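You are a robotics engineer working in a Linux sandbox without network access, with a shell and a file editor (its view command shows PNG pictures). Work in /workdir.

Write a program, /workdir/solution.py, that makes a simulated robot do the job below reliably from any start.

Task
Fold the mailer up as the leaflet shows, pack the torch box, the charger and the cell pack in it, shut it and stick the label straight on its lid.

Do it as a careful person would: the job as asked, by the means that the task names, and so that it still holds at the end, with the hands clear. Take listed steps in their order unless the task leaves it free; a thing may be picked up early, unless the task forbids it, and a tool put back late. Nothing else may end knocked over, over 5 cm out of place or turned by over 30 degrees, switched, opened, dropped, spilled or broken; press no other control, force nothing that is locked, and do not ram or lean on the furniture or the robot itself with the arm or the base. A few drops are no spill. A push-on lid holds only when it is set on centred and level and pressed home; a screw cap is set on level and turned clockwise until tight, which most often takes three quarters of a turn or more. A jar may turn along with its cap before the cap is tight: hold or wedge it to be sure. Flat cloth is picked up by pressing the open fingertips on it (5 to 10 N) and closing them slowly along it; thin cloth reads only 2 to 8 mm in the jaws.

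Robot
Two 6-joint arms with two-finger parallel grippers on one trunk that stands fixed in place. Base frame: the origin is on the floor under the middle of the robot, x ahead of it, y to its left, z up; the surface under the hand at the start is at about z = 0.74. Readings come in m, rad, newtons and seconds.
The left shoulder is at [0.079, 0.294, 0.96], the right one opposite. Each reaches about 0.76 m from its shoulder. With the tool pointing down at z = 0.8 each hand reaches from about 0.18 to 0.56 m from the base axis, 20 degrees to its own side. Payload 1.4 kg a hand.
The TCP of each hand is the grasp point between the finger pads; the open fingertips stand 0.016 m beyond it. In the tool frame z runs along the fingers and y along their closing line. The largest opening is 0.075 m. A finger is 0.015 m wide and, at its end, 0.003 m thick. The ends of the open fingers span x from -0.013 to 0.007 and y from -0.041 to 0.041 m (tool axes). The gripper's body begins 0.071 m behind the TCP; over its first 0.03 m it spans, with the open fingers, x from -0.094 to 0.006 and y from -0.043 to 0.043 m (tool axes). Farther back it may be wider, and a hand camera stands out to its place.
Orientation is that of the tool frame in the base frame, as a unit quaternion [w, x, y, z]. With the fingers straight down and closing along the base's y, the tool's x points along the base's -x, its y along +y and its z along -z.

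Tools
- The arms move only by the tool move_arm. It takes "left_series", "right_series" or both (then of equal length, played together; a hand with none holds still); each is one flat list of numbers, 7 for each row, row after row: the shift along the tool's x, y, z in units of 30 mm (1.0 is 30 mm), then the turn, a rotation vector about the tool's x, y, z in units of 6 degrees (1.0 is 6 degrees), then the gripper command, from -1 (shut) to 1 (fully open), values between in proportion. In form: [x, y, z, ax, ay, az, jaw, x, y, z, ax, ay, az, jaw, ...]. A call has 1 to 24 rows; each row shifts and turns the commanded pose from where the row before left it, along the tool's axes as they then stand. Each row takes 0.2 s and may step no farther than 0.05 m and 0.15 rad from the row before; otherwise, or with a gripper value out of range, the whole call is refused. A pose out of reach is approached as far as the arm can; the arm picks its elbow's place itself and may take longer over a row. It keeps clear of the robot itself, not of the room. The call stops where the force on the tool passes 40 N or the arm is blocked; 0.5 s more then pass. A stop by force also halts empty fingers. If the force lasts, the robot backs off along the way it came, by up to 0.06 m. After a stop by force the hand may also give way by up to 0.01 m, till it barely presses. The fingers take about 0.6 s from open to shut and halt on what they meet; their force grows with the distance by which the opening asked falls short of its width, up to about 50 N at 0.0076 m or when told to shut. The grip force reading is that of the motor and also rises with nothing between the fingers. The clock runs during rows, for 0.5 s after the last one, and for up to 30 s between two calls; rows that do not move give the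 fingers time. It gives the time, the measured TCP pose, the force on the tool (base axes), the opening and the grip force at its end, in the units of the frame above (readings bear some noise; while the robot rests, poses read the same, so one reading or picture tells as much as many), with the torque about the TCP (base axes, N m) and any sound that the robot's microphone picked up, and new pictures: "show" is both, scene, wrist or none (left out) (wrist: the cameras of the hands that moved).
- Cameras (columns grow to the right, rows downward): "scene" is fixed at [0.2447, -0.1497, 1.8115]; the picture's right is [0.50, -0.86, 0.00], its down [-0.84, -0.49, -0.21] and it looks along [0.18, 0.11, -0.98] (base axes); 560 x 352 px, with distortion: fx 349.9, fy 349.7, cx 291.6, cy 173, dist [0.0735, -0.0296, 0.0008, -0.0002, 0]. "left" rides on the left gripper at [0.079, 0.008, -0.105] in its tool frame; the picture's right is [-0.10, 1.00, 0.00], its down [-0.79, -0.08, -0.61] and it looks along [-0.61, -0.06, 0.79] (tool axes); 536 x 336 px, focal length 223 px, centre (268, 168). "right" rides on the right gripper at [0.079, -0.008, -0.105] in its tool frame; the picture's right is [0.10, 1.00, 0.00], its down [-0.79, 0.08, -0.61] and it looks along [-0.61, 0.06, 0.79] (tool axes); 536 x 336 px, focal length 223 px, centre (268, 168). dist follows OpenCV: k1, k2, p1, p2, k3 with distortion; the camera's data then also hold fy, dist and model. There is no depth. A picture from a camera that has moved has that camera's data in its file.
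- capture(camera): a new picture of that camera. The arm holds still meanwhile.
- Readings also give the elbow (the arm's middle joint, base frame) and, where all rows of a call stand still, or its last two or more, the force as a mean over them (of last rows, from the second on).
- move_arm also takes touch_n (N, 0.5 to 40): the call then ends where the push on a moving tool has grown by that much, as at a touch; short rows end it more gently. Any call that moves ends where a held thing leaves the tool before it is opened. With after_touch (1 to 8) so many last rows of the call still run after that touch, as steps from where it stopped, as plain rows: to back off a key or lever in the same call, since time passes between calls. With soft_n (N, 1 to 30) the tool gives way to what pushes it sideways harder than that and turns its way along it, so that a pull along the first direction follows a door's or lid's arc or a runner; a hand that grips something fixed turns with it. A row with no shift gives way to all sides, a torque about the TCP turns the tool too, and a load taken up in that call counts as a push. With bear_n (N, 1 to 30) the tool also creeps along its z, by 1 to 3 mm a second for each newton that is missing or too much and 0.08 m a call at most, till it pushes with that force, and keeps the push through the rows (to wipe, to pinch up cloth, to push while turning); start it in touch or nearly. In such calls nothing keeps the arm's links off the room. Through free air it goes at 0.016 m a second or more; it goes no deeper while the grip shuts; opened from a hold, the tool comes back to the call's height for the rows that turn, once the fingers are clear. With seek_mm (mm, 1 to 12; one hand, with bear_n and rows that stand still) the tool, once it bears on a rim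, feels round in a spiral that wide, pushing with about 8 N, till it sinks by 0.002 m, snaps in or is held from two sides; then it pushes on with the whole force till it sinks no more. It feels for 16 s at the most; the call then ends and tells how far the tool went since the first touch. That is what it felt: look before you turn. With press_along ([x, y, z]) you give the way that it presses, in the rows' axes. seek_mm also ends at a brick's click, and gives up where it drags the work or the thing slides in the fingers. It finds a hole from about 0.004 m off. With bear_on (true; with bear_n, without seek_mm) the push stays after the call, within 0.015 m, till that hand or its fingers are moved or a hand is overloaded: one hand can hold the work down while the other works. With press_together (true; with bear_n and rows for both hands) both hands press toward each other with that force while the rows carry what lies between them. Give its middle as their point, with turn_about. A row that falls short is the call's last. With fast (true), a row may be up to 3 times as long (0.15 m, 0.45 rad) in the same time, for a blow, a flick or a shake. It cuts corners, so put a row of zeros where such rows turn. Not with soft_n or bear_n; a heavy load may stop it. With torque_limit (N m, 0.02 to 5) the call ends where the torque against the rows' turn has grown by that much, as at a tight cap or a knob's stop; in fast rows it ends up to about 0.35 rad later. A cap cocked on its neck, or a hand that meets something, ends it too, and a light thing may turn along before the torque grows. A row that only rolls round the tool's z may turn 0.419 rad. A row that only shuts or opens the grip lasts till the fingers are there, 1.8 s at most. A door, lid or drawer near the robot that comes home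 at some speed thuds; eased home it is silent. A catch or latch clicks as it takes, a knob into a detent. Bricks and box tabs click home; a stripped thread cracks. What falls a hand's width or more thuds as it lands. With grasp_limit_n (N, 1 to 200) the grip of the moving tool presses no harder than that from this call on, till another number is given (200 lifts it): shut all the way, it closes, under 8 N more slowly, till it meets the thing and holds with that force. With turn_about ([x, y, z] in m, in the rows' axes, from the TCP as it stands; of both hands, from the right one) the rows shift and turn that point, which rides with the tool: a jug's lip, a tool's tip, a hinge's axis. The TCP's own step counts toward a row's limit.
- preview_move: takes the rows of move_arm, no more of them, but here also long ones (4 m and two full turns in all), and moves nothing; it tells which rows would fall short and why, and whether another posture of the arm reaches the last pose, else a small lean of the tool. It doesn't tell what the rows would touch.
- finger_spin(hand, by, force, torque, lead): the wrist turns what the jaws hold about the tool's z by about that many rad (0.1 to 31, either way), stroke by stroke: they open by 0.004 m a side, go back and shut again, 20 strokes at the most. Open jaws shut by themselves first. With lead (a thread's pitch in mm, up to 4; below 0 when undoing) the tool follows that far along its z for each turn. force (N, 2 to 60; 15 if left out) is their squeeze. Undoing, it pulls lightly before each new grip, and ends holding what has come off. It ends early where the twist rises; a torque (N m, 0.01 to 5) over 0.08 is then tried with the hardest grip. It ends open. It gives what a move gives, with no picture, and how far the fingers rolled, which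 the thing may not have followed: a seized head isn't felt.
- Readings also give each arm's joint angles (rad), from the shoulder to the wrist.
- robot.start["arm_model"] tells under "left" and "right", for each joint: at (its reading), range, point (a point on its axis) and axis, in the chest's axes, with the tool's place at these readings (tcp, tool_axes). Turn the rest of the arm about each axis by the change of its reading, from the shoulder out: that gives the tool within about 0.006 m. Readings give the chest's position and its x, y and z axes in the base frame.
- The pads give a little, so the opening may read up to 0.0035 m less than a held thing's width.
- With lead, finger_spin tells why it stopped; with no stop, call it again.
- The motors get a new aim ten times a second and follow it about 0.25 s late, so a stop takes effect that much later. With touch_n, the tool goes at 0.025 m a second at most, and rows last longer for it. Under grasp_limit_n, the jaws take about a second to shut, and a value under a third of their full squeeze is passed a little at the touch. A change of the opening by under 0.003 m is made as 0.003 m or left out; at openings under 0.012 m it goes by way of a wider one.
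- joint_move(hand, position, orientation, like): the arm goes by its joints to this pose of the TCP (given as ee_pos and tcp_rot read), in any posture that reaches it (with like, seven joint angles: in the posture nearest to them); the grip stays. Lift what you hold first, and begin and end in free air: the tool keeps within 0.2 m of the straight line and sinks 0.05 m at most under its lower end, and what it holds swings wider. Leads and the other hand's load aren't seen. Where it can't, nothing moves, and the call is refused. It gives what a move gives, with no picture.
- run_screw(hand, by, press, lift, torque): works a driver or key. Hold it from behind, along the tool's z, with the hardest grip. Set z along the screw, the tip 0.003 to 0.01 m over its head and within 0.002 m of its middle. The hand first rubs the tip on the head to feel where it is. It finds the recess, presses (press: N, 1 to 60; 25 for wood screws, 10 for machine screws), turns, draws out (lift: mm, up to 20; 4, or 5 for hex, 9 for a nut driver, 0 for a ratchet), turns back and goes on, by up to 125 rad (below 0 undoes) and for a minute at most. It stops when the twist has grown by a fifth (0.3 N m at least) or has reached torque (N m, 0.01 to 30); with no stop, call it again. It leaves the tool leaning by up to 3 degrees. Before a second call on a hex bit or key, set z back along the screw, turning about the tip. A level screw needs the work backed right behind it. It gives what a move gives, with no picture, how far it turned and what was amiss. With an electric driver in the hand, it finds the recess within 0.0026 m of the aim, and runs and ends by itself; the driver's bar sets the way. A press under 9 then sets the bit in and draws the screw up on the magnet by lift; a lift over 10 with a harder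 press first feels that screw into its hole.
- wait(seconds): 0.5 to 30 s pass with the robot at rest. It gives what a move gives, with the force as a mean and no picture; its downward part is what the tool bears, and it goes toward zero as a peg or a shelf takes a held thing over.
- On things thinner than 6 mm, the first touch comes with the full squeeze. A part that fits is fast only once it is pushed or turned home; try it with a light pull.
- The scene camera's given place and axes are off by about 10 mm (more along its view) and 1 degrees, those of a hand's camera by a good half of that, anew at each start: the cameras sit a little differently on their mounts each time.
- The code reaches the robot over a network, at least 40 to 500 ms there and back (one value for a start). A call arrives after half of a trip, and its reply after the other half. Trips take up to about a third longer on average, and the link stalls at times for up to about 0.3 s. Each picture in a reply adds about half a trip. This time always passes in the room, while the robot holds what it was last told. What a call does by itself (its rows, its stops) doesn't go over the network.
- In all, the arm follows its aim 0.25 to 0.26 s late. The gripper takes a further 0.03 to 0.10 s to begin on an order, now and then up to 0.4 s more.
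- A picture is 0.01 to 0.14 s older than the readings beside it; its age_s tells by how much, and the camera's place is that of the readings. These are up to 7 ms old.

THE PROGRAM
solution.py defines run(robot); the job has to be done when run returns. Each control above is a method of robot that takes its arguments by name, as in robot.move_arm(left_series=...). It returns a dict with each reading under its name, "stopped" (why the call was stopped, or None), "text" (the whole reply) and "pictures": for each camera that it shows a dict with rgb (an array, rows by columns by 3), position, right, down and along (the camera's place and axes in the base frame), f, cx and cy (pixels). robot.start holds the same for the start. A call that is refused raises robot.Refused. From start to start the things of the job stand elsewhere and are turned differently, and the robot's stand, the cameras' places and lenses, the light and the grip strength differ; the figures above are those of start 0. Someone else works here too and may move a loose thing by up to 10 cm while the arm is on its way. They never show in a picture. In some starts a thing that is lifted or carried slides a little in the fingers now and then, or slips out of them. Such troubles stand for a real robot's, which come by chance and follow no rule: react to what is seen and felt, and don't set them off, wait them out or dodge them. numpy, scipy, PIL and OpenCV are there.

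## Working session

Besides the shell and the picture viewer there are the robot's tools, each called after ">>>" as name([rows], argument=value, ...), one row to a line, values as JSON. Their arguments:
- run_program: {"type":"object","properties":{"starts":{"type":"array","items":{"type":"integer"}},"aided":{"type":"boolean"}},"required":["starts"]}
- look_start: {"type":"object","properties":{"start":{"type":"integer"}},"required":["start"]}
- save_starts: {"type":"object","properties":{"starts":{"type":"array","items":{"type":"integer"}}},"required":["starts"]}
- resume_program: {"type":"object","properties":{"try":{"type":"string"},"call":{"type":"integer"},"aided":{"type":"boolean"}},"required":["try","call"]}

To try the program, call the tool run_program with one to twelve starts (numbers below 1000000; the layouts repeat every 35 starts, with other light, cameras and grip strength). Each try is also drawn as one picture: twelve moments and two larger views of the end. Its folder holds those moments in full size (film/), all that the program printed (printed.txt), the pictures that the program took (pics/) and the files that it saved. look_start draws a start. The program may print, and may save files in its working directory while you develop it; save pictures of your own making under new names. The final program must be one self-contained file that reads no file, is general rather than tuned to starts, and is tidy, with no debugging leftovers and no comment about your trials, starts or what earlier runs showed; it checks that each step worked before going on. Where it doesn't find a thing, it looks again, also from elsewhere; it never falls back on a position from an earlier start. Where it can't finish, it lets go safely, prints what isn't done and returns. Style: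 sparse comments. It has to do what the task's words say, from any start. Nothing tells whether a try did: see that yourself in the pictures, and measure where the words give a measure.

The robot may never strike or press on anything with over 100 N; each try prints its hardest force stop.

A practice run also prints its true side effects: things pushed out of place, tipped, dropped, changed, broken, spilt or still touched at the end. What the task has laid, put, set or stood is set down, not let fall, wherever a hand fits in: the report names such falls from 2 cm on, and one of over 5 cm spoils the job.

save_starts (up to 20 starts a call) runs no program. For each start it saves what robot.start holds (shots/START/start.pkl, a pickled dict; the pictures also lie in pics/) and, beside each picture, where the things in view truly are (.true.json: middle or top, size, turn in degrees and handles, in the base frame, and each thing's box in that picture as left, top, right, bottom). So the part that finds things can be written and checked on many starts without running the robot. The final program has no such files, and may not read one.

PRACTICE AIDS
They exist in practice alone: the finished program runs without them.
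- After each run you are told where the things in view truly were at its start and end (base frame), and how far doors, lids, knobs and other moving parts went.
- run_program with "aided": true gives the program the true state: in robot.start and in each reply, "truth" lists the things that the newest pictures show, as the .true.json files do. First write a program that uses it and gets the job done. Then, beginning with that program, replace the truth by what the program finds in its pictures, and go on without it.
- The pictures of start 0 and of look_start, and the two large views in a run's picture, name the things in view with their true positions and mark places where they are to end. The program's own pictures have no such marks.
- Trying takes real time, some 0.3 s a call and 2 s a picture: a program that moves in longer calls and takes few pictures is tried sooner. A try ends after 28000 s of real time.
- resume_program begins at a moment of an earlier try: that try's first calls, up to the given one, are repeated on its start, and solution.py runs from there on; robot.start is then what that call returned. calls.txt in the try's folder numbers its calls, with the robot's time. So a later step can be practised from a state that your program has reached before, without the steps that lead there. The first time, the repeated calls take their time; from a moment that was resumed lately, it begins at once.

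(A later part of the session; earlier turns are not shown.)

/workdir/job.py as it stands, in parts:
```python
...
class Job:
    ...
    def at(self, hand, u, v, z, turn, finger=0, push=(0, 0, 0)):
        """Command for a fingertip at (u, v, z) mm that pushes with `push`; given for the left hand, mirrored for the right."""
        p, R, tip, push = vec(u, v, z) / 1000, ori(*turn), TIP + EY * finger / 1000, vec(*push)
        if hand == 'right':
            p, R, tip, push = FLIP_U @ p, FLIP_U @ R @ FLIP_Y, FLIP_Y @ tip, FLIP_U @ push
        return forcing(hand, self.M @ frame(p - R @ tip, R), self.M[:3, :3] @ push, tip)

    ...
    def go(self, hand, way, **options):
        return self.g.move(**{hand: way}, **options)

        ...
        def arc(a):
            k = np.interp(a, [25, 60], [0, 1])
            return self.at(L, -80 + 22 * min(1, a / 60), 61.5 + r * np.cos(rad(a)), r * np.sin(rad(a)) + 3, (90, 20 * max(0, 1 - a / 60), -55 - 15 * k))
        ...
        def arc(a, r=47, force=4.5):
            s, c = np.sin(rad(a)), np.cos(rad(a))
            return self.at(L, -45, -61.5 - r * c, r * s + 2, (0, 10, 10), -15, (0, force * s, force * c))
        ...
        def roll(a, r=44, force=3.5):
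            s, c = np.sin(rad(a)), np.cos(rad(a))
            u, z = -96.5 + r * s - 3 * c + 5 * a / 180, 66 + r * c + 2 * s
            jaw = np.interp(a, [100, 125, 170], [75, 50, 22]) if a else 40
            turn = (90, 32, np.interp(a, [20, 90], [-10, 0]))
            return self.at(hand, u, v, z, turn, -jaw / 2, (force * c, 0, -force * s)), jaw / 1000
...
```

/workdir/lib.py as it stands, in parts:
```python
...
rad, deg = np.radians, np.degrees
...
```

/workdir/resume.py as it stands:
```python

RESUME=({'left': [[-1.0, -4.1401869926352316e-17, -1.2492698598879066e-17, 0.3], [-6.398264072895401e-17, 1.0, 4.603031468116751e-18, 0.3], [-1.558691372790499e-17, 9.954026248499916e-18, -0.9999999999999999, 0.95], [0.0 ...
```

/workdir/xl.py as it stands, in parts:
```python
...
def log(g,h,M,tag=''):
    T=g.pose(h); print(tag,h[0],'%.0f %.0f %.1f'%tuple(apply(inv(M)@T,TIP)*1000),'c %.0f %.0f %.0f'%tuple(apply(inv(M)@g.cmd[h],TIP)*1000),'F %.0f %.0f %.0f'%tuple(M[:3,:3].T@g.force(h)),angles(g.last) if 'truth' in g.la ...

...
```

```bash
cd /workdir; cat lib.py; cat card.py; cat xl.py
```

```text
import numpy as np
import cv2
from scipy.spatial.transform import Rotation as Rot
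from scipy.optimize import least_squares

HANDS = ('left', 'right')
SIDE = {'left': 1, 'right': -1}
DOWN = np.diag([-1., 1., -1.])
EX, EY, EZ = np.eye(3)
rad, deg = np.radians, np.degrees
norm = np.linalg.norm


def vec(*a):
    return np.array(a, float)


def unit(v):
    return np.asarray(v, float) / norm(v)


def rot(v):
    return cv2.Rodrigues(np.asarray(v, float))[0]


def rotvec(R):
    return Rot.from_matrix(R).as_rotvec()


def frame(p, R=np.eye(3)):
    T = np.eye(4)
    T[:3, :3], T[:3, 3] = R, p
    return T


def inv(T):
    return frame(-T[:3, :3].T @ T[:3, 3], T[:3, :3].T)


def apply(T, pts):
    return np.asarray(pts, float) @ T[:3, :3].T + T[:3, 3]


def blend(A, B, s):
    return frame(A[:3, 3] + s * (B[:3, 3] - A[:3, 3]), A[:3, :3] @ rot(s * rotvec(A[:3, :3].T @ B[:3, :3])))


def wrap(a):
    return (a + np.pi) % (2 * np.pi) - np.pi


# Arm geometry; joints are (azimuth, shoulder, elbow, wrist pitch, wrist yaw, roll).
UPPER, FORE, FORE_TILT, WRIST = 0.264, np.hypot(0.245, 0.06), np.arctan2(0.06, 0.245), 0.074
HAND = vec(0.044, 0, 0.1663)
TOOL0 = vec([0, 0, 1], [0, 1, 0], [-1, 0, 0])
Q_LO = vec(-2.5, -1.535, 0.30, -1.535, -1.535, -2.059)
Q_HI = vec(2.5, 2.059, 3.054, 1.535, 1.535, 2.059)


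def shoulder(hand):
    return vec(0.06, 0.3 * SIDE[hand], 0.96)


def links(hand, q):
    """Elbow, wrist pitch point, wrist centre and tool frame."""
    A = rot(EZ * q[0])
    a = q[1] + q[2] - np.pi / 2
    elbow = shoulder(hand) + A @ vec(0.02 + UPPER * np.sin(q[1]), 0, UPPER * np.cos(q[1]))
    pitch = elbow + A @ vec(np.cos(a - FORE_TILT), 0, -np.sin(a - FORE_TILT)) * FORE
    R = A @ rot(EY * (a + q[3]))
    centre = pitch + R[:, 0] * WRIST
    R = R @ rot(EZ * q[4]) @ rot(EX * q[5]) @ TOOL0
    return elbow, pitch, centre, frame(centre + R @ HAND, R)


def fk(hand, q):
    return links(hand, q)[3]


def ik(hand, T):
    """Joint angles and their least margin to a limit (below 0: out of reach)."""
    R = T[:3, :3]
    w = T[:3, 3] - R @ HAND - shoulder(hand)
    az = np.arctan2(w[1], w[0])
    M = rot(-EZ * az) @ R @ TOOL0.T
    yaw = np.arcsin(np.clip(M[1, 0], -1, 1))
    pitch = np.arctan2(-M[2, 0], M[0, 0])
    roll = np.arctan2(-M[1, 2], M[1, 1])
    x = np.hypot(w[0], w[1]) - 0.02 - WRIST * np.cos(pitch)
    z = w[2] + WRIST * np.sin(pitch)
    d = np.hypot(x, z)
    c = (d * d - UPPER ** 2 - FORE ** 2) / (2 * UPPER * FORE)
    bend = np.arccos(np.clip(c, -1, 1))
    q1 = np.arctan2(x, z) - np.arctan2(FORE * np.sin(bend), UPPER + FORE * np.cos(bend))
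    q2 = bend + FORE_TILT
    q = vec(az, q1, q2, wrap(pitch - (q1 + q2 - np.pi / 2)), yaw, roll)
    margin = min((q - Q_LO).min(), (Q_HI - q).min())
    return q, min(margin, 6 * (UPPER + FORE - d))


STIFF = vec(80, 80, 80, 10, 10, 10)


def forcing(hand, T, force, point):
    """The command under which the soft arm rests at T while `point` (tool frame) pushes with `force`."""
    q = ik(hand, T)[0]
    J = np.array([apply(fk(hand, q + d), point) - apply(fk(hand, q), point) for d in np.eye(6) * 1e-4]) / 1e-4
    return fk(hand, q + J @ force / STIFF) @ inv(fk(hand, q)) @ T


# Balls (x, y, z, radius) that fill the hand, in the tool frame, and the wrist, about its centre.
HAND_BALLS = vec([0, 0, 5, 10], [-22, 0, -30, 20], [-10, 32, -78, 15], [-10, -32, -78, 15], [-88, 35, -72, 15],
                 [-88, -35, -72, 15], [-48, 0, -90, 35], [-44, 0, -135, 35], [90, 0, -127, 15], [56, 0, -104, 14]) / 1000
WRIST_BALLS = vec([0, 0, 13, 33], [0, 0, 45, 33], [4, 0, 76, 32], [-22, 0, 72, 32], [-71, 0, 7, 49]) / 1000


def balls(hand, T):
    q = ik(hand, T)[0]
    elbow, pitch, centre, _ = links(hand, q)
    W = frame(centre, rot(EZ * q[0]) @ rot(EY * (q[1] + q[2] + q[3] - np.pi / 2)))
    fore = [[*(pitch + s * (elbow - pitch)), 0.035] for s in (0.25, 0.5, 0.75, 1)]
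    return np.vstack([np.c_[apply(T, HAND_BALLS[:, :3]), HAND_BALLS[:, 3]],
                      np.c_[apply(W, WRIST_BALLS[:, :3]), WRIST_BALLS[:, 3]], fore])


def gap(left, right):
    a, b = balls('left', left), balls('right', right)
    return (norm(a[:, None, :3] - b[:, :3], axis=-1) - a[:, 3:] - b[:, 3]).min()


def trunk_gap(T):
    """Room left between a hand and the robot's platform."""
    body, camera = apply(T, [[-0.044, 0, -0.075], [0.079, 0, -0.105]])
    return min(max(body[0] - 0.225, body[2] - 0.97, abs(body[1]) - 0.49), max(camera[0] - 0.2, camera[2] - 0.86))


def tool(p, along, closing):
    """Tool frame from the fingers' direction and the closing line."""
    z = unit(along)
    y = unit(closing - z * np.dot(closing, z))
    return frame(p, np.c_[np.cross(y, z), y, z])


class Rig:
    """Tracks the commanded poses and turns paths into rows."""

    def __init__(self, robot):
        self.robot = robot
        self.last = robot.start
        self.cmd = {h: self.pose(h) for h in HANDS}
        self.jaw = {h: self.width(h) for h in HANDS}

    def pose(self, hand, reply=None):
        r = reply or self.last
        w, x, y, z = r[hand + '_tcp_rot']
        return frame(r[hand + '_ee_pos'], Rot.from_quat([x, y, z, w]).as_matrix())

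    def width(self, hand):
        return self.last[hand + '_width']

    def force(self, hand):
        return np.array(self.last[hand + '_ft_force'])

    def play(self, paths, show=None, **options):
        """paths: hand -> equally long lists of (pose, opening)."""
        n = len(next(iter(paths.values())))
        size = int(np.ceil(n / np.ceil(n / 24)))
        for i in range(0, n, size):
            call = dict(options)
            for hand, path in paths.items():
                rows, T = [], self.cmd[hand]
                for U, jaw in path[i:i + size]:
                    D = inv(T) @ U
                    rows += [*(D[:3, 3] / 0.03), *(deg(rotvec(D[:3, :3])) / 6), np.clip(jaw / 0.0375 - 1, -1, 1)]
                    T = U
                call[hand + '_series'] = [float(v) for v in rows]
                self.cmd[hand], self.jaw[hand] = T, jaw
            if show and i + size >= n:
                call['show'] = show
            self.last = self.robot.move_arm(**call)
            if self.last['stopped'] or 'out of reach' in self.last['text']:
                for hand in HANDS if self.last['stopped'] else paths:
                    self.cmd[hand] = self.pose(hand)
                break
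        return self.last

    def move(self, step=0.03, turn=0.12, rest=0, show=None, left=None, right=None, **options):
        """Straight legs through waypoints, each a pose or (pose, opening); two hands keep in step."""
        ways = {h: w if isinstance(w, list) else [w] for h, w in (('left', left), ('right', right)) if w is not None}
        now = {h: (self.cmd[h], self.jaw[h]) for h in ways}
        paths = {h: [] for h in ways}
        for k in range(max(map(len, ways.values()))):
            goal, n = {}, 1
            for h, w in ways.items():
                g = w[min(k, len(w) - 1)]
                goal[h] = g if isinstance(g, tuple) else (g, now[h][1])
                D = inv(now[h][0]) @ goal[h][0]
                n = max(n, int(np.ceil(max(norm(D[:3, 3]) / step, norm(rotvec(D[:3, :3])) / turn))))
            for h in ways:
                paths[h] += [(blend(now[h][0], goal[h][0], (i + 1) / n), goal[h][1]) for i in range(n)]
            now = goal
        for h in ways:
            paths[h] += [now[h]] * rest
        return self.play(paths, show, **options)

    def swing(self, hand, T, n=8):
        """Waypoints to T along the joints' straight line."""
        a, b = ik(hand, self.cmd[hand])[0], ik(hand, T)[0]
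        return [fk(hand, a + (b - a) * (i + 1) / n) for i in range(n - 1)] + [T]

    def travel(self, jaw=None, show=None, **goals):
        """Through free air to the goals, in an order that keeps the arms apart."""
        def legs(*stages):
            now, out = dict(self.cmd), []
            for stage in stages:
                q = {h: (ik(h, now[h])[0], ik(h, T)[0]) for h, T in stage.items()}
                for s in np.arange(1, 9) / 8:
                    for h, (a, b) in q.items():
                        now[h] = stage[h] if s == 1 else fk(h, a + (b - a) * s)
                    out.append(dict(now))
            return out

        aside = {h: frame([0.31, 0.3 * SIDE[h], max(0.93, self.cmd[h][2, 3])], DOWN) for h in goals}
        orders = [legs(goals)] + [legs(*({h: goals[h]} for h in hs)) for hs in (list(goals), list(goals)[::-1])]
        orders.append(legs(aside, goals))
        room = [min(gap(p['left'], p['right']) for p in path) for path in orders]
        enough = min(0.025, gap(self.cmd['left'], self.cmd['right']), gap(*orders[0][-1].values())) - 0.002
        path = orders[next((i for i, r in enumerate(room) if r >= enough), int(np.argmax(room)))]
        jaws = {h: self.jaw[h] if jaw is None else jaw[h] if isinstance(jaw, dict) else jaw for h in goals}
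        return self.move(step=0.04, turn=0.14, show=show, **{h: [(p[h], jaws[h]) for p in path] for h in goals})


# The mailer: panel -> (parent, hinge point, way out from the hinge, outline), flat, in mm; u is right, v toward the lid.
def box(u0, u1, v0, v1):
    return [(u0, v0), (u1, v0), (u1, v1), (u0, v1)]


def blank():
    panels = {'floor': (None, (0, 0), (0, 1), box(-98.3, 98.3, -61.5, 61.5)),
              'F': ('floor', (0, -61.5), (0, -1), box(-95, 95, -123.5, -61.5)),
              'B': ('floor', (0, 61.5), (0, 1), box(-95, 95, 61.5, 124.2)),
              'lid': ('B', (0, 124.2), (0, 1), box(-87, 87, 124.2, 244)),
              'tuck': ('lid', (0, 244), (0, 1), [(82, 244), (82, 283), (76, 295), (64, 302),
                                                 (-64, 302), (-76, 295), (-82, 283), (-82, 244)])}
    ear = vec([95, 65], [148, 65], [151, 68], [151, 107], [127, 120.5], [95, 123])
    wing = vec([87, 127], [100, 131], [112, 140], [125, 156], [140, 179], [140, 221], [87, 239])
    for s, n in ((-1, 'L'), (1, 'R')):
        for name, parent, outline in ((n + 'o', 'floor', box(98.3, 161.4, -62.5, 62.5)),
                                      (n + 't', n + 'o', box(161.4, 168.1, -60, 60)),
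                                      (n + 'i', n + 't', [(168.1, -59), (228.5, -56.5), (228.5, 56.5), (168.1, 59)]),
                                      (f'e{n}B', 'B', ear), (f'e{n}F', 'F', ear * [1, -1]), ('w' + n, 'lid', wing)):
            outline = np.array(outline, float)
            panels[name] = (parent, (s * outline[0, 0], 0), (s, 0), outline * [s, 1])
    return {k: (p, vec(*h, 1.5) / 1000, np.cross(vec(*d, 0), EZ), np.c_[o, np.full(len(o), 1.5)] / 1000)
            for k, (p, h, d, o) in panels.items()}


PANELS = blank()


def about(point, turn):
    R = rot(turn)
    return frame(point - R @ point, R)


def fold(angles):
    """Each panel's motion from the flat blank, for hinge angles in degrees."""
    out = {None: np.eye(4)}
    for name, (parent, point, axis, _) in PANELS.items():
        out[name] = out[parent] @ about(point, axis * rad(angles.get(name, 0)))
    del out[None]
    return out


TIP = vec(0.003, 0, 0.016)
np.set_printoptions(precision=4,suppress=True,linewidth=170)
def aim(az,tilt,roll=0): return rot(EZ*rad(az))@rot(-EY*rad(tilt))@DOWN@rot(EZ*rad(roll))
def tipat(p,R,tip=TIP): return frame(np.array(p)-R@tip,R)
def truth(r): return {t['name']:t for t in (r['truth']['things'] if isinstance(r['truth'],dict) else r['truth'])}
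SHORT={'left inner wall':'Li','left wall top':'Lt','left outer wall':'Lo','right inner wall':'Ri','right wall top':'Rt','right outer wall':'Ro','front wall':'F','back wall':'B','lid':'lid','tuck flap':'tuck','left front ear':'eLF','right front ear':'eRF','left back ear':'eLB','right back ear':'eRB','left lid wing':'wL','right lid wing':'wR'}
def angles(r):
    t=truth(r); s=' '.join(f"{v}={t['mailer '+k]['now']:.0f}" for k,v in SHORT.items() if 'mailer '+k in t and abs(t['mailer '+k]['now'])>.5)
    if 'mailer' in t: s+=' |%.0f %.0f %.0f y%.0f t%.0f'%(*(np.array(t['mailer']['centre'])*1000),t['mailer']['yaw'],t['mailer']['tilt'])
    return s
def trueM(r):
    t=truth(r)['mailer']; return frame([*t['centre'][:2],.74],rot(EZ*rad(t['yaw'])))
def log(g,h,M,tag=''):
    T=g.pose(h); print(tag,h[0],'%.0f %.0f %.1f'%tuple(apply(inv(M)@T,TIP)*1000),'c %.0f %.0f %.0f'%tuple(apply(inv(M)@g.cmd[h],TIP)*1000),'F %.0f %.0f %.0f'%tuple(M[:3,:3].T@g.force(h)),angles(g.last) if 'truth' in g.last else '')

def ori(back, lean_back=0, lean_side=0):
    """Fingers down, slanted side toward azimuth `back` (deg, mailer frame: 0=+u, 90=+v); leaning away from it by lean_back; tip swung to the left of it by lean_side."""
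    return rot(EZ*rad(back))@rot(EX*rad(lean_side))@rot(-EY*rad(lean_back))@DOWN
def mk(M):
    def at(u,v,z,R,tip=TIP): return M@tipat(vec(u,v,z)/1000,R,tip)
    return at
def margins(h,ws):
    return round(min(ik(h,w[0] if isinstance(w,tuple) else w)[1] for w in ws),2)
def slide(g,M,G):
    a=wrap(np.arctan2(G[1,0],G[0,0])-np.arctan2(M[1,0],M[0,0]))
    d=M[:3,:3].T@rot(-EZ*a/2)@EY
    P={h:vec(0,.01,0)+SIDE[h]*.09*d for h in HANDS}
    R={'left':aim(-20,10),'right':aim(20,10)}
    W=lambda Q,z,k=1:{h:tipat(apply(Q,P[h]*k+EZ*z),R[h]) for h in HANDS}
    g.travel(jaw=0,**W(M,.05))
    g.move(**W(M,.012),step=.015); g.move(**W(M,-.008),step=.005)
    off={h:apply(inv(M)@g.pose(h),TIP)-P[h] for h in HANDS}
    g.move(**{h:[W(blend(M,G,s),-.008,1.05)[h] for s in (.25,.5,.75,1)] for h in HANDS},step=.01,rest=1)
    for i in range(2):
        e={h:(apply(G,P[h]+off[h])-apply(g.pose(h),TIP))*[1,1,0] for h in HANDS}
        g.move(**{h:frame(e[h])@g.cmd[h] for h in HANDS},step=.005,rest=1)
    g.move(**{h:frame(EZ*.003)@g.pose(h) for h in HANDS},step=.01)
    g.move(**W(G,.1),show='both')
_play=Rig.play
def play(self,paths,show=None,**o):
    r=_play(self,paths,show,**o)
    t=[l for l in r['text'].split('\n') if any(k in l for k in ('stopped','reach','sound','heard'))]
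    if t: print('   !',' / '.join(t)[:230].replace('out of reach, approached as far as the arm can',''))
    return r
Rig.play=play
def tipz(g,h,M,tp=TIP): return apply(inv(M)@g.pose(h),tp)[2]*1000
def mkf(M):
    at=mk(M)
    def fat(h,u,v,z,R,F,tip=TIP): return forcing(h,at(u,v,z,R,tip),M[:3,:3]@vec(*F),tip)
    return at,fat
LONG={v:k for k,v in SHORT.items()}
def ang(g,k):
    t=truth(g.last)
    if 'mailer '+LONG[k] not in t:
        for c in ('scene','left','right'):
            t=truth(g.robot.capture(camera=c))
            if 'mailer '+LONG[k] in t: break
    return t.get('mailer '+LONG[k],{'now':np.nan})['now']
import pickle
CMDS=[]; RESUME=None
_play2=Rig.play
def play2(self,*a,**o):
    r=_play2(self,*a,**o)
    CMDS.append((r['time'],{h:self.cmd[h].tolist() for h in HANDS},dict(self.jaw)))
    if r['time']: pickle.dump(CMDS,open('cmds.pkl','wb'))
    return r
Rig.play=play2
_init=Rig.__init__
def init(self,robot):
    _init(self,robot)
    if RESUME and robot.start['time']: self.cmd={h:np.array(RESUME[0][h]) for h in HANDS}; self.jaw=dict(RESUME[1])
Rig.__init__=init
```

```bash
cd /workdir; cat job.py; cat m1.py; cat m2.py; cat mk.sh; cat res.py
```

```text
JOBS = []
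OTHER = {'left': 'right', 'right': 'left'}
FLIP_U, FLIP_Y = np.diag([-1., 1, 1]), np.diag([1., -1, 1])


class Job:
    def __init__(self, robot):
        self.g = Rig(robot)
        self.M, self.angle = None, {}
        JOBS.append(self)

    def look(self, show='both'):
        g = self.g
        t = truth(g.last)
        if 'mailer' not in t: t = truth(g.robot.capture(camera='scene'))
        if 'mailer' in t: self.M = frame([*t['mailer']['centre'][:2], .74], rot(EZ * rad(t['mailer']['yaw'])))
        self.angle.update({v: t['mailer ' + k]['now'] for k, v in SHORT.items() if 'mailer ' + k in t})

    def at(self, hand, u, v, z, turn, finger=0, push=(0, 0, 0)):
        """Command for a fingertip at (u, v, z) mm that pushes with `push`; given for the left hand, mirrored for the right."""
        p, R, tip, push = vec(u, v, z) / 1000, ori(*turn), TIP + EY * finger / 1000, vec(*push)
        if hand == 'right':
            p, R, tip, push = FLIP_U @ p, FLIP_U @ R @ FLIP_Y, FLIP_Y @ tip, FLIP_U @ push
        return forcing(hand, self.M @ frame(p - R @ tip, R), self.M[:3, :3] @ push, tip)

    def settle(self, hand, T, tries=2, within=0.002):
        """Corrects the command until the measured pose is T."""
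        g = self.g
        for _ in range(tries):
            D = inv(g.pose(hand)) @ T
            if norm(D[:3, 3]) > within or norm(rotvec(D[:3, :3])) > 0.02:
                self.go(hand, g.cmd[hand] @ D, step=0.01)

    def adopt(self, hand, T):
        """The held mailer is where the hand has got to, instead of T."""
        D = self.g.pose(hand) @ inv(T)
        p, turn = apply(D, T[:3, 3]), rotvec(D[:3, :3])[2]
        self.M = frame((p - T[:3, 3]) * [1, 1, 0]) @ about(T[:3, 3], EZ * turn) @ self.M

    def tip(self, hand, finger=0):
        p = apply(inv(self.M) @ self.g.pose(hand), TIP + EY * finger / 1000 * SIDE[hand]) * 1000
        return p * [SIDE[hand], 1, 1]

    def go(self, hand, way, **options):
        return self.g.move(**{hand: way}, **options)

    def land(self, hand, u, v, turn, finger=0):
        self.go(hand, self.at(hand, u, v, 18, turn, finger), step=0.02)
        self.go(hand, self.at(hand, u, v, -8, turn, finger), step=0.005, rest=1)
        return self.tip(hand, finger)[2]

    def pin(self, hand, u, v, turn, force=20):
        self.land(hand, u, v, turn)
        self.go(hand, forcing(hand, self.g.pose(hand), -EZ * force, TIP), step=0.012)
        log(self.g, hand, self.M, 'pin')

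    def unpin(self, hand, rise=0.04):
        T = self.g.pose(hand)
        self.go(hand, [frame(EZ * 0.003) @ T, frame(EZ * rise) @ T], step=0.02)

    def lift_ear(self, hand, name, v):
        turn, f = (90, 15, -12), 35
        at = lambda u, z: self.at(hand, u, v, z, turn, f)
        for _ in range(4):
            z = self.land(hand, -165, v, turn, f)
            self.go(hand, [at(-165, z - 3), at(-121, z - 3)], step=0.008)
            self.go(hand, [at(-117, z + 20), at(-105, z + 45)], step=0.03)
            self.go(hand, at(-175, z + 45), step=0.02, show='wrist'); log(self.g, hand, self.M, 'ear')
            if ang(self.g, name) > 14:
                return True

    def raise_back(self):
        g, L, R = self.g, 'left', 'right'
        self.look()
        g.travel(left=self.at(L, -165, 85, 50, (90, 15, -12), 35), right=self.at(R, -25, 25, 50, (90, 22, -15)), jaw=dict(left=0.07, right=0))
        self.pin(R, -25, 25, (90, 22, -15))
        self.lift_ear(L, 'eLB', 85)
        turn, f, v = (90, -8, -42), 20, 92
        self.go(L, (self.at(L, -190, v, 40, turn, f), 0.04))
        z = self.land(L, -172, v, turn, f)
        self.go(L, [self.at(L, u, v, z + 1, turn, f) for u in (-165, -116)], step=0.008)
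        G = self.at(L, -104, v, z + 12, turn)
        self.go(L, (G, 0), step=0.004, rest=3, grasp_limit_n=30); log(g, L, self.M, 'grip %.4f' % g.width(L))
        swing = lambda a: self.M @ fold({'B': a})['B'] @ inv(self.M) @ G
        self.go(L, [swing(a) for a in (15, 30, 45, 60, 45, 25)], step=0.008, turn=0.08)
        self.go(L, [(swing(25), 0.02), swing(25), swing(25) @ frame(-EZ * 0.07)], step=0.015, show='both'); log(g, L, self.M, 'off')

    def fold_back(self):
        g, L, R = self.g, 'left', 'right'
        self.unpin(R)
        self.look()
        low = (0, -7, 42)
        g.travel(left=self.at(L, -190, 170, 70, (90, 20, -55)), right=self.at(R, -50, -42, 50, low), jaw=0)
        self.pin(R, -50, -42, low)
        r, turn = 135, (90, 20, -55)
        self.go(L, [self.at(L, u, 61.5 + r, z, turn) for u, z in ((-175, 20), (-160, 3), (-80, 3))], step=0.01); log(g, L, self.M, 'in')

        def arc(a):
            k = np.interp(a, [25, 60], [0, 1])
            return self.at(L, -80 + 22 * min(1, a / 60), 61.5 + r * np.cos(rad(a)), r * np.sin(rad(a)) + 3, (90, 20 * max(0, 1 - a / 60), -55 - 15 * k))
        for A in ((10, 20, 30, 45, 60), (75, 90, 105, 120), (135,), (148,)):
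            self.go(L, [arc(a) for a in A], step=0.015, show='both'); log(g, L, self.M, A[-1])
        self.go(L, [arc(a) for a in (135, 115, 90, 70)] + [self.at(L, -190, 110, 130, (90, 15, -55))], step=0.02, show='both'); log(g, L, self.M, 'back')
        self.unpin(R)

    def fold_front(self, home):
        g, L, R = self.g, 'left', 'right'
        self.look()
        B = self.angle['B']

        def lid(a, n=5, u=-20):
            return self.at(R, u, 61.5 + 150 * np.cos(rad(a)) - n * np.sin(rad(a)), 150 * np.sin(rad(a)) + n * np.cos(rad(a)), (90, 50, 0))

        def hold(tilt, bend, r=34):
            p = apply(about(vec(0, 0.0615, 0), -EX * rad(tilt)) @ fold({'F': bend})['F'], [0, -0.0615 - r / 1000, 0.0015]) * 1000
            return self.at(L, -50, p[1], p[2], (0, 10, 90 - tilt - bend))
        g.travel(left=self.at(L, -200, -60, 220, (0, 10, 25)), right=lid(B, 90, -60), jaw=dict(left=0.075, right=0))
        self.go(R, lid(B, 15))
        self.go(R, [lid(a) for a in (B - 15, B - 30, 22)], step=0.012)
        self.go(R, [frame(EZ * 0.19) @ lid(22), self.at(R, -230, 120, 260, (90, 30, 0))], step=0.04, show='both'); log(g, R, self.M, 'over')
        t = B - 8
        self.go(L, [hold(t, 0, 100), hold(t, 0)], step=0.025, show='both'); log(g, L, self.M, 'around')
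        self.go(L, (hold(t, 0), 0), rest=4, grasp_limit_n=30); log(g, L, self.M, 'grip %.4f' % g.width(L))
        way, start = [], self.M
        for s in (0.2, 0.4, 0.6, 0.8, 1):
            self.M = blend(start, home, s)
            way.append(hold(t * (1 - s), s * t))
        self.go(L, way + [hold(0, 85), frame(-EZ * 0.014) @ hold(0, 85)], step=0.02, show='both'); log(g, L, self.M, 'down')
        self.adopt(L, hold(0, 85))
        self.press_front()

    def press_front(self):
        g, L, R = self.g, 'left', 'right'
        pin = (90, 18, -25)
        g.travel(right=self.at(R, -40, 15, 70, pin))
        self.pin(R, -40, 15, pin)

        def arc(a, r=47, force=4.5):
            s, c = np.sin(rad(a)), np.cos(rad(a))
            return self.at(L, -45, -61.5 - r * c, r * s + 2, (0, 10, 10), -15, (0, force * s, force * c))
        self.go(L, [(arc(88, 36, 3), 0.03)] + [arc(a) for a in (90, 105, 120, 135, 148)], step=0.015, rest=1); log(g, L, self.M, 'over')
        self.go(L, [arc(120, 50, 0), (arc(85, 55, 0), 0.05), arc(80, 100, 0)], step=0.02, show='both'); log(g, L, self.M, 'back')
        self.unpin(R, 0.08)

    def hold(self, hand):
        """Takes the front wall by its faces, to keep the mailer still."""
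        g = self.g
        at = lambda v, z: self.at(hand, -38, v, z, (0, 28, 0))
        g.travel(jaw=0.075, **{hand: at(-72, 90)})
        self.go(hand, at(-68, 28), step=0.02)
        self.go(hand, (at(-61.5, 28), 0), step=0.003, rest=8, grasp_limit_n=30); log(g, hand, self.M, 'hold %.4f' % g.width(hand))
        T = at(-61.5, self.tip(hand)[2] + 1)
        self.go(hand, T)
        self.settle(hand, T); log(g, hand, self.M, 'held')
        self.angle['F'] = 90

    def let_go(self, hand):
        T = self.g.cmd[hand]
        self.go(hand, [(T, 0.05), T, T, frame(EZ * 0.07) @ T], step=0.025)

    def ear_way(self, hand, wall, psi, rho=38):
        s = 1 if wall == 'B' else -1
        p = apply(fold(self.angle)[wall], vec(-95 - rho * np.cos(rad(psi)), s * (61.5 + (20 if s > 0 else 30)), 1.5 + rho * np.sin(rad(psi))) / 1000) * 1000
        if s > 0:
            turn = [np.interp(psi, [20, 90, 130], c) for c in ((70, 45, 20), (15, 40, 42), (-48, -15, 15))]
        else:
            turn = (0, 32, np.interp(psi, [0, 90], [10, 0]))
        return self.at(hand, *p, turn)

    def fold_ears(self, hand):
        g, n = self.g, hand[0].upper()
        way = lambda *a: self.ear_way(hand, *a)
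        g.travel(jaw=0, **{hand: frame(EZ * 0.06) @ way('F', -30)})
        self.go(hand, [way('F', a) for a in (-30, 0, 30, 60, 90, 115, 140, 165, 190)], step=0.012, show='wrist'); log(g, hand, self.M, 'F')
        self.go(hand, [way('F', 150), frame(EZ * 0.05) @ way('F', 130)], step=0.015, show='wrist'); log(g, hand, self.M, 'F off')
        self.angle[f'e{n}F'] = 90
        self.go(hand, [self.at(hand, -180, 0, 90, (40, 25, -25)), way('B', -10, 100), way('B', -30)], step=0.03)
        self.go(hand, [way('B', a) for a in (0, 20, 40, 60, 80, 100, 120, 135, 150, 165, 185)], step=0.012, show='wrist'); log(g, hand, self.M, 'B')
        self.go(hand, [way('B', 160), way('B', 130), way('B', 130) @ frame(-EZ * 0.08)], step=0.015, show='both'); log(g, hand, self.M, 'B off')
        self.angle[f'e{n}B'] = 90

    def nudge_back(self, hand):
        """Pushes the back wall upright again, from behind the lid."""
        arc = lambda a, u=-65: self.at(hand, u, 61.5 + 110 * np.cos(rad(a)), 110 * np.sin(rad(a)) + 3, (90, 20, -55))
        a = self.angle['B'] - 15
        self.go(hand, [self.at(hand, -200, 60, 110, (70, 25, -40)), arc(a, -175), arc(a)], step=0.03)
        self.go(hand, [arc(a + 25), arc(95)], step=0.015); log(self.g, hand, self.M, 'nudge')
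        self.go(hand, [arc(62), arc(62, -185), self.at(hand, -200, 60, 110, (70, 25, -40))], step=0.03, show='both'); log(self.g, hand, self.M, 'nudged')
        self.angle['B'] = 74

    def roll_side(self, hand):
        g, n = self.g, hand[0].upper()
        low, v = (90, 25, -22), -8
        g.travel(jaw=0, **{hand: self.at(hand, -250, v, 60, low)})
        z = self.land(hand, -248, v, low)
        self.go(hand, [self.at(hand, -248, v, z - 3, low), self.at(hand, -213, v, z - 3, low)], step=0.008)

        def up(a, r=88):
            s, c = np.sin(rad(a)), np.cos(rad(a))
            return self.at(hand, -101 - r * c, v, r * s, low, 0, (2 * s, 0, 2 * c))
        self.go(hand, [self.at(hand, -209, v, z + 15, low), self.at(hand, -182, v, 17, low)], step=0.03, show='wrist'); log(g, hand, self.M, 'in')
        self.go(hand, [up(a) for a in (25, 45)], step=0.015, show='wrist'); log(g, hand, self.M, 'up')
        self.go(hand, [up(a) for a in (65, 85)], step=0.015, show='both'); log(g, hand, self.M, 'up')

        def roll(a, r=44, force=3.5):
            s, c = np.sin(rad(a)), np.cos(rad(a))
            u, z = -96.5 + r * s - 3 * c + 5 * a / 180, 66 + r * c + 2 * s
            jaw = np.interp(a, [100, 125, 170], [75, 50, 22]) if a else 40
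            turn = (90, 32, np.interp(a, [20, 90], [-10, 0]))
            return self.at(hand, u, v, z, turn, -jaw / 2, (force * c, 0, -force * s)), jaw / 1000
        for A in ((30, 50), (70, 90), (110, 130), (150, 170)):
            self.go(hand, [roll(a) for a in A], step=0.012, show='both'); log(g, hand, self.M, A[-1])
        T = self.at(hand, -95, v, 24, (90, 32, 0))
        self.go(hand, (T, 0), step=0.005, rest=6, grasp_limit_n=45, show='both'); log(g, hand, self.M, 'pinch %.4f' % g.width(hand))
        self.go(hand, [(T, 0.04), T, T, frame(EZ * 0.07) @ T], step=0.02, show='both'); log(g, hand, self.M, 'off')

def run(robot):
    j=Job(robot)
    j.raise_back(); j.fold_back(); j.fold_front()

def run(robot):
    j=Job(robot); g=j.g; L,R=HANDS
    j.look(); j.angle.update(B=85,F=90,eLF=90,eLB=90,eRF=90,eRB=90,lid=9)
    j.roll_side(L)
#!/bin/bash
cat "$@" > solution.py && python -c "import ast;ast.parse(open('solution.py').read())" && echo built
# res.py TRY CALL -> resume.py (commanded poses at that call; put it last in mk.sh)
import sys,pickle
t,c=sys.argv[1],int(sys.argv[2])
tm=float(open(f'runs/{t}/calls.txt').read().split('\n')[c-1].split()[1])
C=pickle.load(open(f'runs/{t}/cmds.pkl','rb')); e=[x for x in C if x[0]<tm+.3][-1]
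print(tm,e[0]); open('resume.py','w').write('\nRESUME=%r\n'%((e[1],{k:float(v) for k,v in e[2].items()}),))
```

```bash
cd /workdir; python res.py 048_start1 94; ./mk.sh lib.py card.py xl.py job.py m2.py resume.py; python dry.py .39 .03 -92; cat dry.py
```

```text
244.4 244.4
built
calls 13
# dry run of solution.py on a perfect robot: prints reach / clearance warnings.  usage: dry.py [x y yaw]
import sys,pickle,json,copy,importlib
from lib import *
import solution,clr
import os
CARD=os.environ.get('CARD'); ANG=eval(os.environ.get('ANG','{}'))
class Fake:
    Refused=RuntimeError
    def __init__(s,x,y,yaw):
        s.T={'left':frame([.33,.3,.95],DOWN),'right':frame([.33,-.3,.95],DOWN)}; s.j={h:.075 for h in HANDS}; s.n=0
        s.truth=[dict(name='mailer',centre=[x,y,.741],yaw=yaw,tilt=0)]; s.truth+=[dict(name='mailer '+k,now=ANG.get(solution.SHORT[k],{'back wall':74,'front wall':74}.get(k,0))) for k in solution.SHORT]; s.start=s.rep()
    def rep(s):
        r=dict(stopped=None,text='',pictures={},truth=s.truth,time=0)
        for h in HANDS:
            x,y,z,w=Rot.from_matrix(s.T[h][:3,:3]).as_quat()
            r.update({h+'_ee_pos':s.T[h][:3,3].copy(),h+'_tcp_rot':[w,x,y,z],h+'_width':s.j[h],h+'_ft_force':[0,0,0],h+'_finger_force':0,h+'_torque':[0,0,0]})
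        return r
    def move_arm(s,left_series=None,right_series=None,**k):
        s.n+=1; S={h:np.reshape(v,(-1,7)) for h,v in (('left',left_series),('right',right_series)) if v is not None}
        w=dict(gap=9,left=9,right=9,trunk=9,table=9); qq={}; hit={}
        for i in range(len(next(iter(S.values())))):
            for h,v in S.items():
                assert norm(v[i,:3])*.03<=.05 and rad(norm(v[i,3:6])*6)<=.15,'long row'
                s.T[h]=s.T[h]@frame(v[i,:3]*.03,rot(rad(v[i,3:6]*6))); s.j[h]=(v[i,6]+1)*.0375
                q,m=ik(h,s.T[h])
                if m<w[h]: w[h]=m; qq[h]=q
                b=balls(h,s.T[h])[2:]; zt=min(apply(s.T[h],[.003,0,.016])[2]-.74,0); w['table']=min(w['table'],(b[:,2]-b[:,3]).min()-.74-zt)
                w['trunk']=min(w['trunk'],trunk_gap(s.T[h]))
            if solution.JOBS and solution.JOBS[-1].M is not None and CARD:
                J=solution.JOBS[-1]
                for h in S:
                    for kk,vv in clr.clear(h,s.T[h],s.j[h],J.M,J.angle,skip=('fp','fm')).items():
                        if vv<4: hit[(h[0]+kk[0],kk[1])]=min(vv,hit.get((h[0]+kk[0],kk[1]),9))
            w['gap']=min(w['gap'],gap(s.T['left'],s.T['right']))
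        bad={k:round(float(v),3) for k,v in w.items() if v<dict(gap=.012,trunk=.005,table=.008).get(k,.08)}
        if hit: bad['card']=clr.worst(hit,4)
        if bad:
            import traceback
            st=[f'{f.name}:{f.lineno}' for f in traceback.extract_stack() if f.filename.endswith('solution.py') and f.name not in ('play','move','play2','go','run')]
            print('!! call',s.n,st,bad,{h:np.round(q,2).tolist() for h,q in qq.items() if h in bad},file=sys.stderr)
        return s.rep()
    def wait(s,**k): return s.rep()
    def capture(s,**k): return s.rep()
a=[float(v) for v in sys.argv[1:]] or [.40,0,-90]
import io,contextlib
f=Fake(*a)
if solution.RESUME: f.T={h:np.array(solution.RESUME[0][h]) for h in HANDS}; f.j=dict(solution.RESUME[1]); f.start=f.rep()
with contextlib.redirect_stdout(io.StringIO()): solution.run(f)
print('calls',f.n)
```

>>> resume_program(try="048_start1", call=94, aided=true)

```text
start 1: the program ran to its end; ended at 274 s after 13 calls; force stops 0; side effects: sp mailer front is still touched; sp mailer right front ear is still touched; picture: runs/049_start1/film.png
truly, at the start (base frame, m): mailer middle [0.411, 0.055, 0.741], turned -83.0 degrees; torch box middle [0.312, 0.351, 0.753], turned 141.0 degrees; mailer inside top [0.415, 0.055, 0.743], turned -83.0 degrees; charger middle [0.607, 0.314, 0.751], turned 164.0 degrees; cell pack middle [0.317, -0.252, 0.752], turned -79.0 degrees; label middle [0.479, -0.366, 0.815], turned -77.0 degrees; mailer right front ear middle [0.334, -0.078, 0.741], turned to -0.0 degrees (shut 90.0, open 0.0); mailer right wall top middle [0.43, -0.109, 0.741], turned to 0.0 degrees (shut 90.0, open 0.0); mailer right inner wall middle [0.434, -0.143, 0.741],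 turned to 0.0 degrees (shut 90.0, open 0.0); mailer right outer wall middle [0.426, -0.075, 0.741], turned to 0.0 degrees (shut 90.0, open 0.0); mailer left front ear middle [0.306, 0.166, 0.741], turned to -0.0 degrees (shut 90.0, open 0.0); mailer front wall middle [0.319, 0.044, 0.741], turned to 0.0 degrees (shut 90.0, open 0.0); mailer left outer wall middle [0.396, 0.184, 0.741], turned to 0.0 degrees (shut 90.0, open 0.0); mailer left wall top middle [0.392, 0.218, 0.741], turned to 0.0 degrees (shut 90.0, open 0.0); mailer left inner wall middle [0.388, 0.252, 0.741], turned to 0.0 degrees (shut 90.0, open 0.0); mailer right back ear middle [0.517, -0.056, 0.741], turned to 0.0 degrees (shut 90.0, open 0.0)
truly, at the end (base frame, m): mailer middle [0.39, 0.033, 0.743], turned -92.0 degrees; mailer inside top [0.394, 0.033, 0.744], turned -92.0 degrees; charger middle [0.607, 0.314, 0.751], turned 164.0 degrees; cell pack middle [0.316, -0.254, 0.752], turned -82.0 degrees; label middle [0.482, -0.361, 0.815], turned -80.0 degrees; mailer right front ear middle [0.348, -0.077, 0.773], turned to 54.5 degrees (shut 90.0, open 0.0); mailer left front ear middle [0.36, 0.129, 0.773], turned to 89.2 degrees (shut 90.0, open 0.0); mailer front wall middle [0.33, 0.035, 0.775], turned to 92.0 degrees (shut 90.0, open 0.0); mailer right outer wall middle [0.385, -0.097, 0.743], turned to 0.3 degrees (shut 90.0, open 0.0); mailer left back ear middle [0.446, 0.126, 0.782], turned to 89.9 degrees (shut 90.0, open 0.0); mailer left outer wall middle [0.394, 0.163, 0.743], turned to 0.0 degrees (shut 90.0, open 0.0); mailer right wall top middle [0.384, -0.132, 0.743], turned to 0.1 degrees (shut 90.0, open 0.0); mailer right back ear middle [0.44, -0.067, 0.781], turned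 to 82.7 degrees (shut 90.0, open 0.0); mailer left wall top middle [0.395, 0.198, 0.743], turned to 4.7 degrees (shut 90.0, open 0.0); mailer left inner wall middle [0.397, 0.226, 0.762], turned to 31.6 degrees (shut 90.0, open 0.0); mailer left lid wing middle [0.506, 0.139, 0.854], turned to 12.1 degrees (shut 90.0, open 0.0)
truly, parts that move: mailer right front ear turns from 90 (shut) to 0 (open) degrees: -0 at the start, -0 to 90.5 on the way, 54.5 at the end; mailer right wall top turns from 90 (shut) to 0 (open) degrees: 0 at the start, 0 to 0.1 on the way, 0.1 at the end; mailer right inner wall turns from 90 (shut) to 0 (open) degrees: 0 at the start, 0 to 0 on the way, -0 at the end; mailer right outer wall turns from 90 (shut) to 0 (open) degrees: 0 at the start, 0 to 0.4 on the way, 0.3 at the end; mailer left front ear turns from 90 (shut) to 0 (open) degrees: -0 at the start, -0 to 90.2 on the way, 89.2 at the end; mailer front wall turns from 90 (shut) to 0 (open) degrees: 0 at the start, 0 to 92.3 on the way, 92 at the end; mailer left outer wall turns from 90 (shut) to 0 (open) degrees: 0 at the start, -0.5 to 5.6 on the way, 0 at the end; mailer left wall top turns from 90 (shut) to 0 (open) degrees: 0 at the start, 0 to 20.5 on the way, 4.7 at the end
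in l -215 8 13.2 c -182 -8 17 F -7 2 -0 Li=4 Lt=5 F=92 eLF=85 eRF=66 eLB=90 eRB=83 |391 21 742 y-93 t0
up l -165 5 66.5 c -155 -4 69 F -3 1 -1 Li=54 Lt=20 Lo=6 F=92 eLF=85 eRF=70 eLB=90 eRB=83 |391 20 742 y-93 t0
up l -98 -6 92.9 c -99 -7 92 F -0 -1 -0 Li=32 Lt=5 F=92 eLF=85 eRF=70 eLB=90 eRB=83 |391 21 742 y-93 t0
50 l -93 -15 89.1 c -95 -17 86 F -0 -1 -0 Li=32 Lt=5 F=92 eLF=85 eRF=70 eLB=90 eRB=83 wL=12 |391 21 742 y-93 t0
90 l -93 -20 59.6 c -97 -22 56 F -1 0 1 Li=32 Lt=5 F=92 eLF=85 eRF=70 eLB=90 eRB=83 wL=12 |391 21 742 y-93 t0
130 l -100 -20 30.7 c -102 -23 27 F -1 -2 1 Li=32 Lt=5 F=92 eLF=85 eRF=70 eLB=90 eRB=83 |391 21 742 y-93 t0
170 l -100 -12 22.2 c -116 -18 16 F 2 0 -1 Li=32 Lt=5 F=92 eLF=79 eRF=65 eLB=90 eRB=83 |391 25 742 y-93 t1
pinch 0.0022 l -90 -11 23.1 c -95 -8 24 F 2 -1 0 Li=32 Lt=5 F=92 B=60 eLF=90 eRF=55 eLB=90 eRB=83 |390 33 743 y-92 t1
off l -92 -6 93.3 c -95 -8 94 F 0 1 -1 Li=32 Lt=5 F=92 eLF=89 eRF=54 eLB=90 eRB=83 wL=12 |390 33 743 y-92 t1
```

```bash
cd /workdir; ls runs/049_start1/pics | tail -30; cat runs/049_start1/calls.txt | tail -15; cat mont.py
```

```text
138_left.json
138_left.png
139_left.json
139_left.png
139_scene.json
139_scene.png
140_left.json
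140_left.png
140_scene.json
140_scene.png
141_left.json
141_left.png
141_scene.json
141_scene.png
142_left.json
142_left.png
142_scene.json
142_scene.png
143_left.json
143_left.png
143_scene.json
143_scene.png
144_left.json
144_left.png
144_scene.json
144_scene.png
145_left.json
145_left.png
145_scene.json
145_scene.png
93 243.3 s move_arm
94 244.4 s move_arm
95 247.2 s move_arm
96 248.7 s move_arm
97 250.9 s move_arm
98 253.0 s move_arm
99 254.8 s move_arm
100 256.8 s move_arm
101 259.1 s move_arm
102 261.2 s move_arm
103 263.2 s move_arm
104 265.5 s move_arm
105 267.3 s move_arm
106 270.7 s move_arm
107 273.7 s move_arm
import sys,cv2,numpy as np,glob
# usage: mont.py out scale cols files...   (wrist pictures are turned by 180 deg)
out,s,c=sys.argv[1],float(sys.argv[2]),int(sys.argv[3]); fs=sys.argv[4:]
ims=[]
for f in fs:
    im=cv2.imread(f)
    if f.endswith(('left.png','right.png')): im=im[::-1,::-1]
    im=cv2.resize(im,None,fx=s,fy=s,interpolation=cv2.INTER_CUBIC if s>1 else cv2.INTER_AREA)
    cv2.putText(im,f.split('/')[-1][:-4],(3,14),0,.5,(0,0,255),1)
    ims.append(im)
H=max(i.shape[0] for i in ims);W=max(i.shape[1] for i in ims)
ims=[cv2.copyMakeBorder(i,0,H-i.shape[0],0,W-i.shape[1],0) for i in ims]
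while len(ims)%c: ims.append(ims[0]*0)
cv2.imwrite(out,np.vstack([np.hstack(ims[i:i+c]) for i in range(0,len(ims),c)]))
```

```bash
cd /workdir; ls runs/049_start1/pics | grep png | tail -22 | tr '\n' ' '; P=runs/049_start1/pics; python mont.py v/m.png 0.9 3 $(ls $P/*_left.png | tail -10 | head -3) $P/139_scene.png $P/145_left.png $P/145_scene.png
```

```text
132_right.png 132_scene.png 137_left.png 138_left.png 139_left.png 139_scene.png 140_left.png 140_scene.png 141_left.png 141_scene.png 142_left.png 142_scene.png 143_left.png 143_scene.png 144_left.png 144_scene.png 145_left.png 145_scene.png 
```

View /workdir/v/m.png

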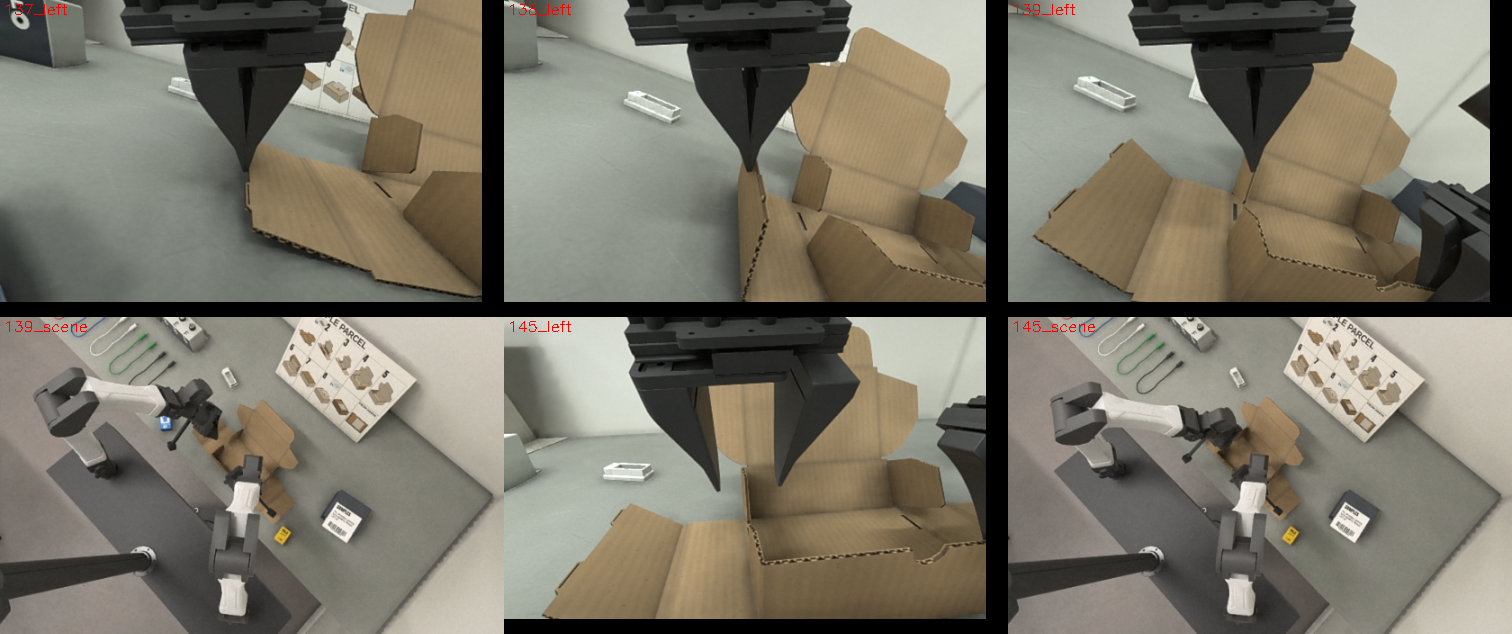

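```bash
cd /workdir
python - <<'E'
s=open('job.py').read()
a=s.index("        def up(a, r=88):"); b=s.index("        def roll(a, r=44")
s=s[:a]+'''        self.go(hand, [self.at(hand, u, v, z + h, low) for u, h in ((-207, 15), (-190, 38), (-170, 50))], step=0.025, show='wrist'); log(g, hand, self.M, 'lift')

        def up(a, r=70, force=3):
            s, c = np.sin(rad(a)), np.cos(rad(a))
            return self.at(hand, -101 - r * c, v, r * s + 2, (90, 25, np.interp(a, [10, 90], [-40, -15])), 0, (force * s, 0, force * c))
        self.go(hand, [self.at(hand, -240, v, 60, low), up(2, 130, 0), up(3, 73, 0)], step=0.02, show='wrist'); log(g, hand, self.M, 'in')
        self.go(hand, [up(a) for a in (15, 30, 45)], step=0.015, show='wrist'); log(g, hand, self.M, 'up')
        self.go(hand, [up(a) for a in (65, 90)], step=0.015, show='both'); log(g, hand, self.M, 'up')

'''+s[b:]
s=s.replace("((30, 50), (70, 90), (110, 130), (150, 170))","((35, 50), (70, 90), (110, 130), (150, 170))")
open('job.py','w').write(s)
E
./mk.sh lib.py card.py xl.py job.py m2.py resume.py; python dry.py .39 .03 -92
```

```text
built
calls 14
```

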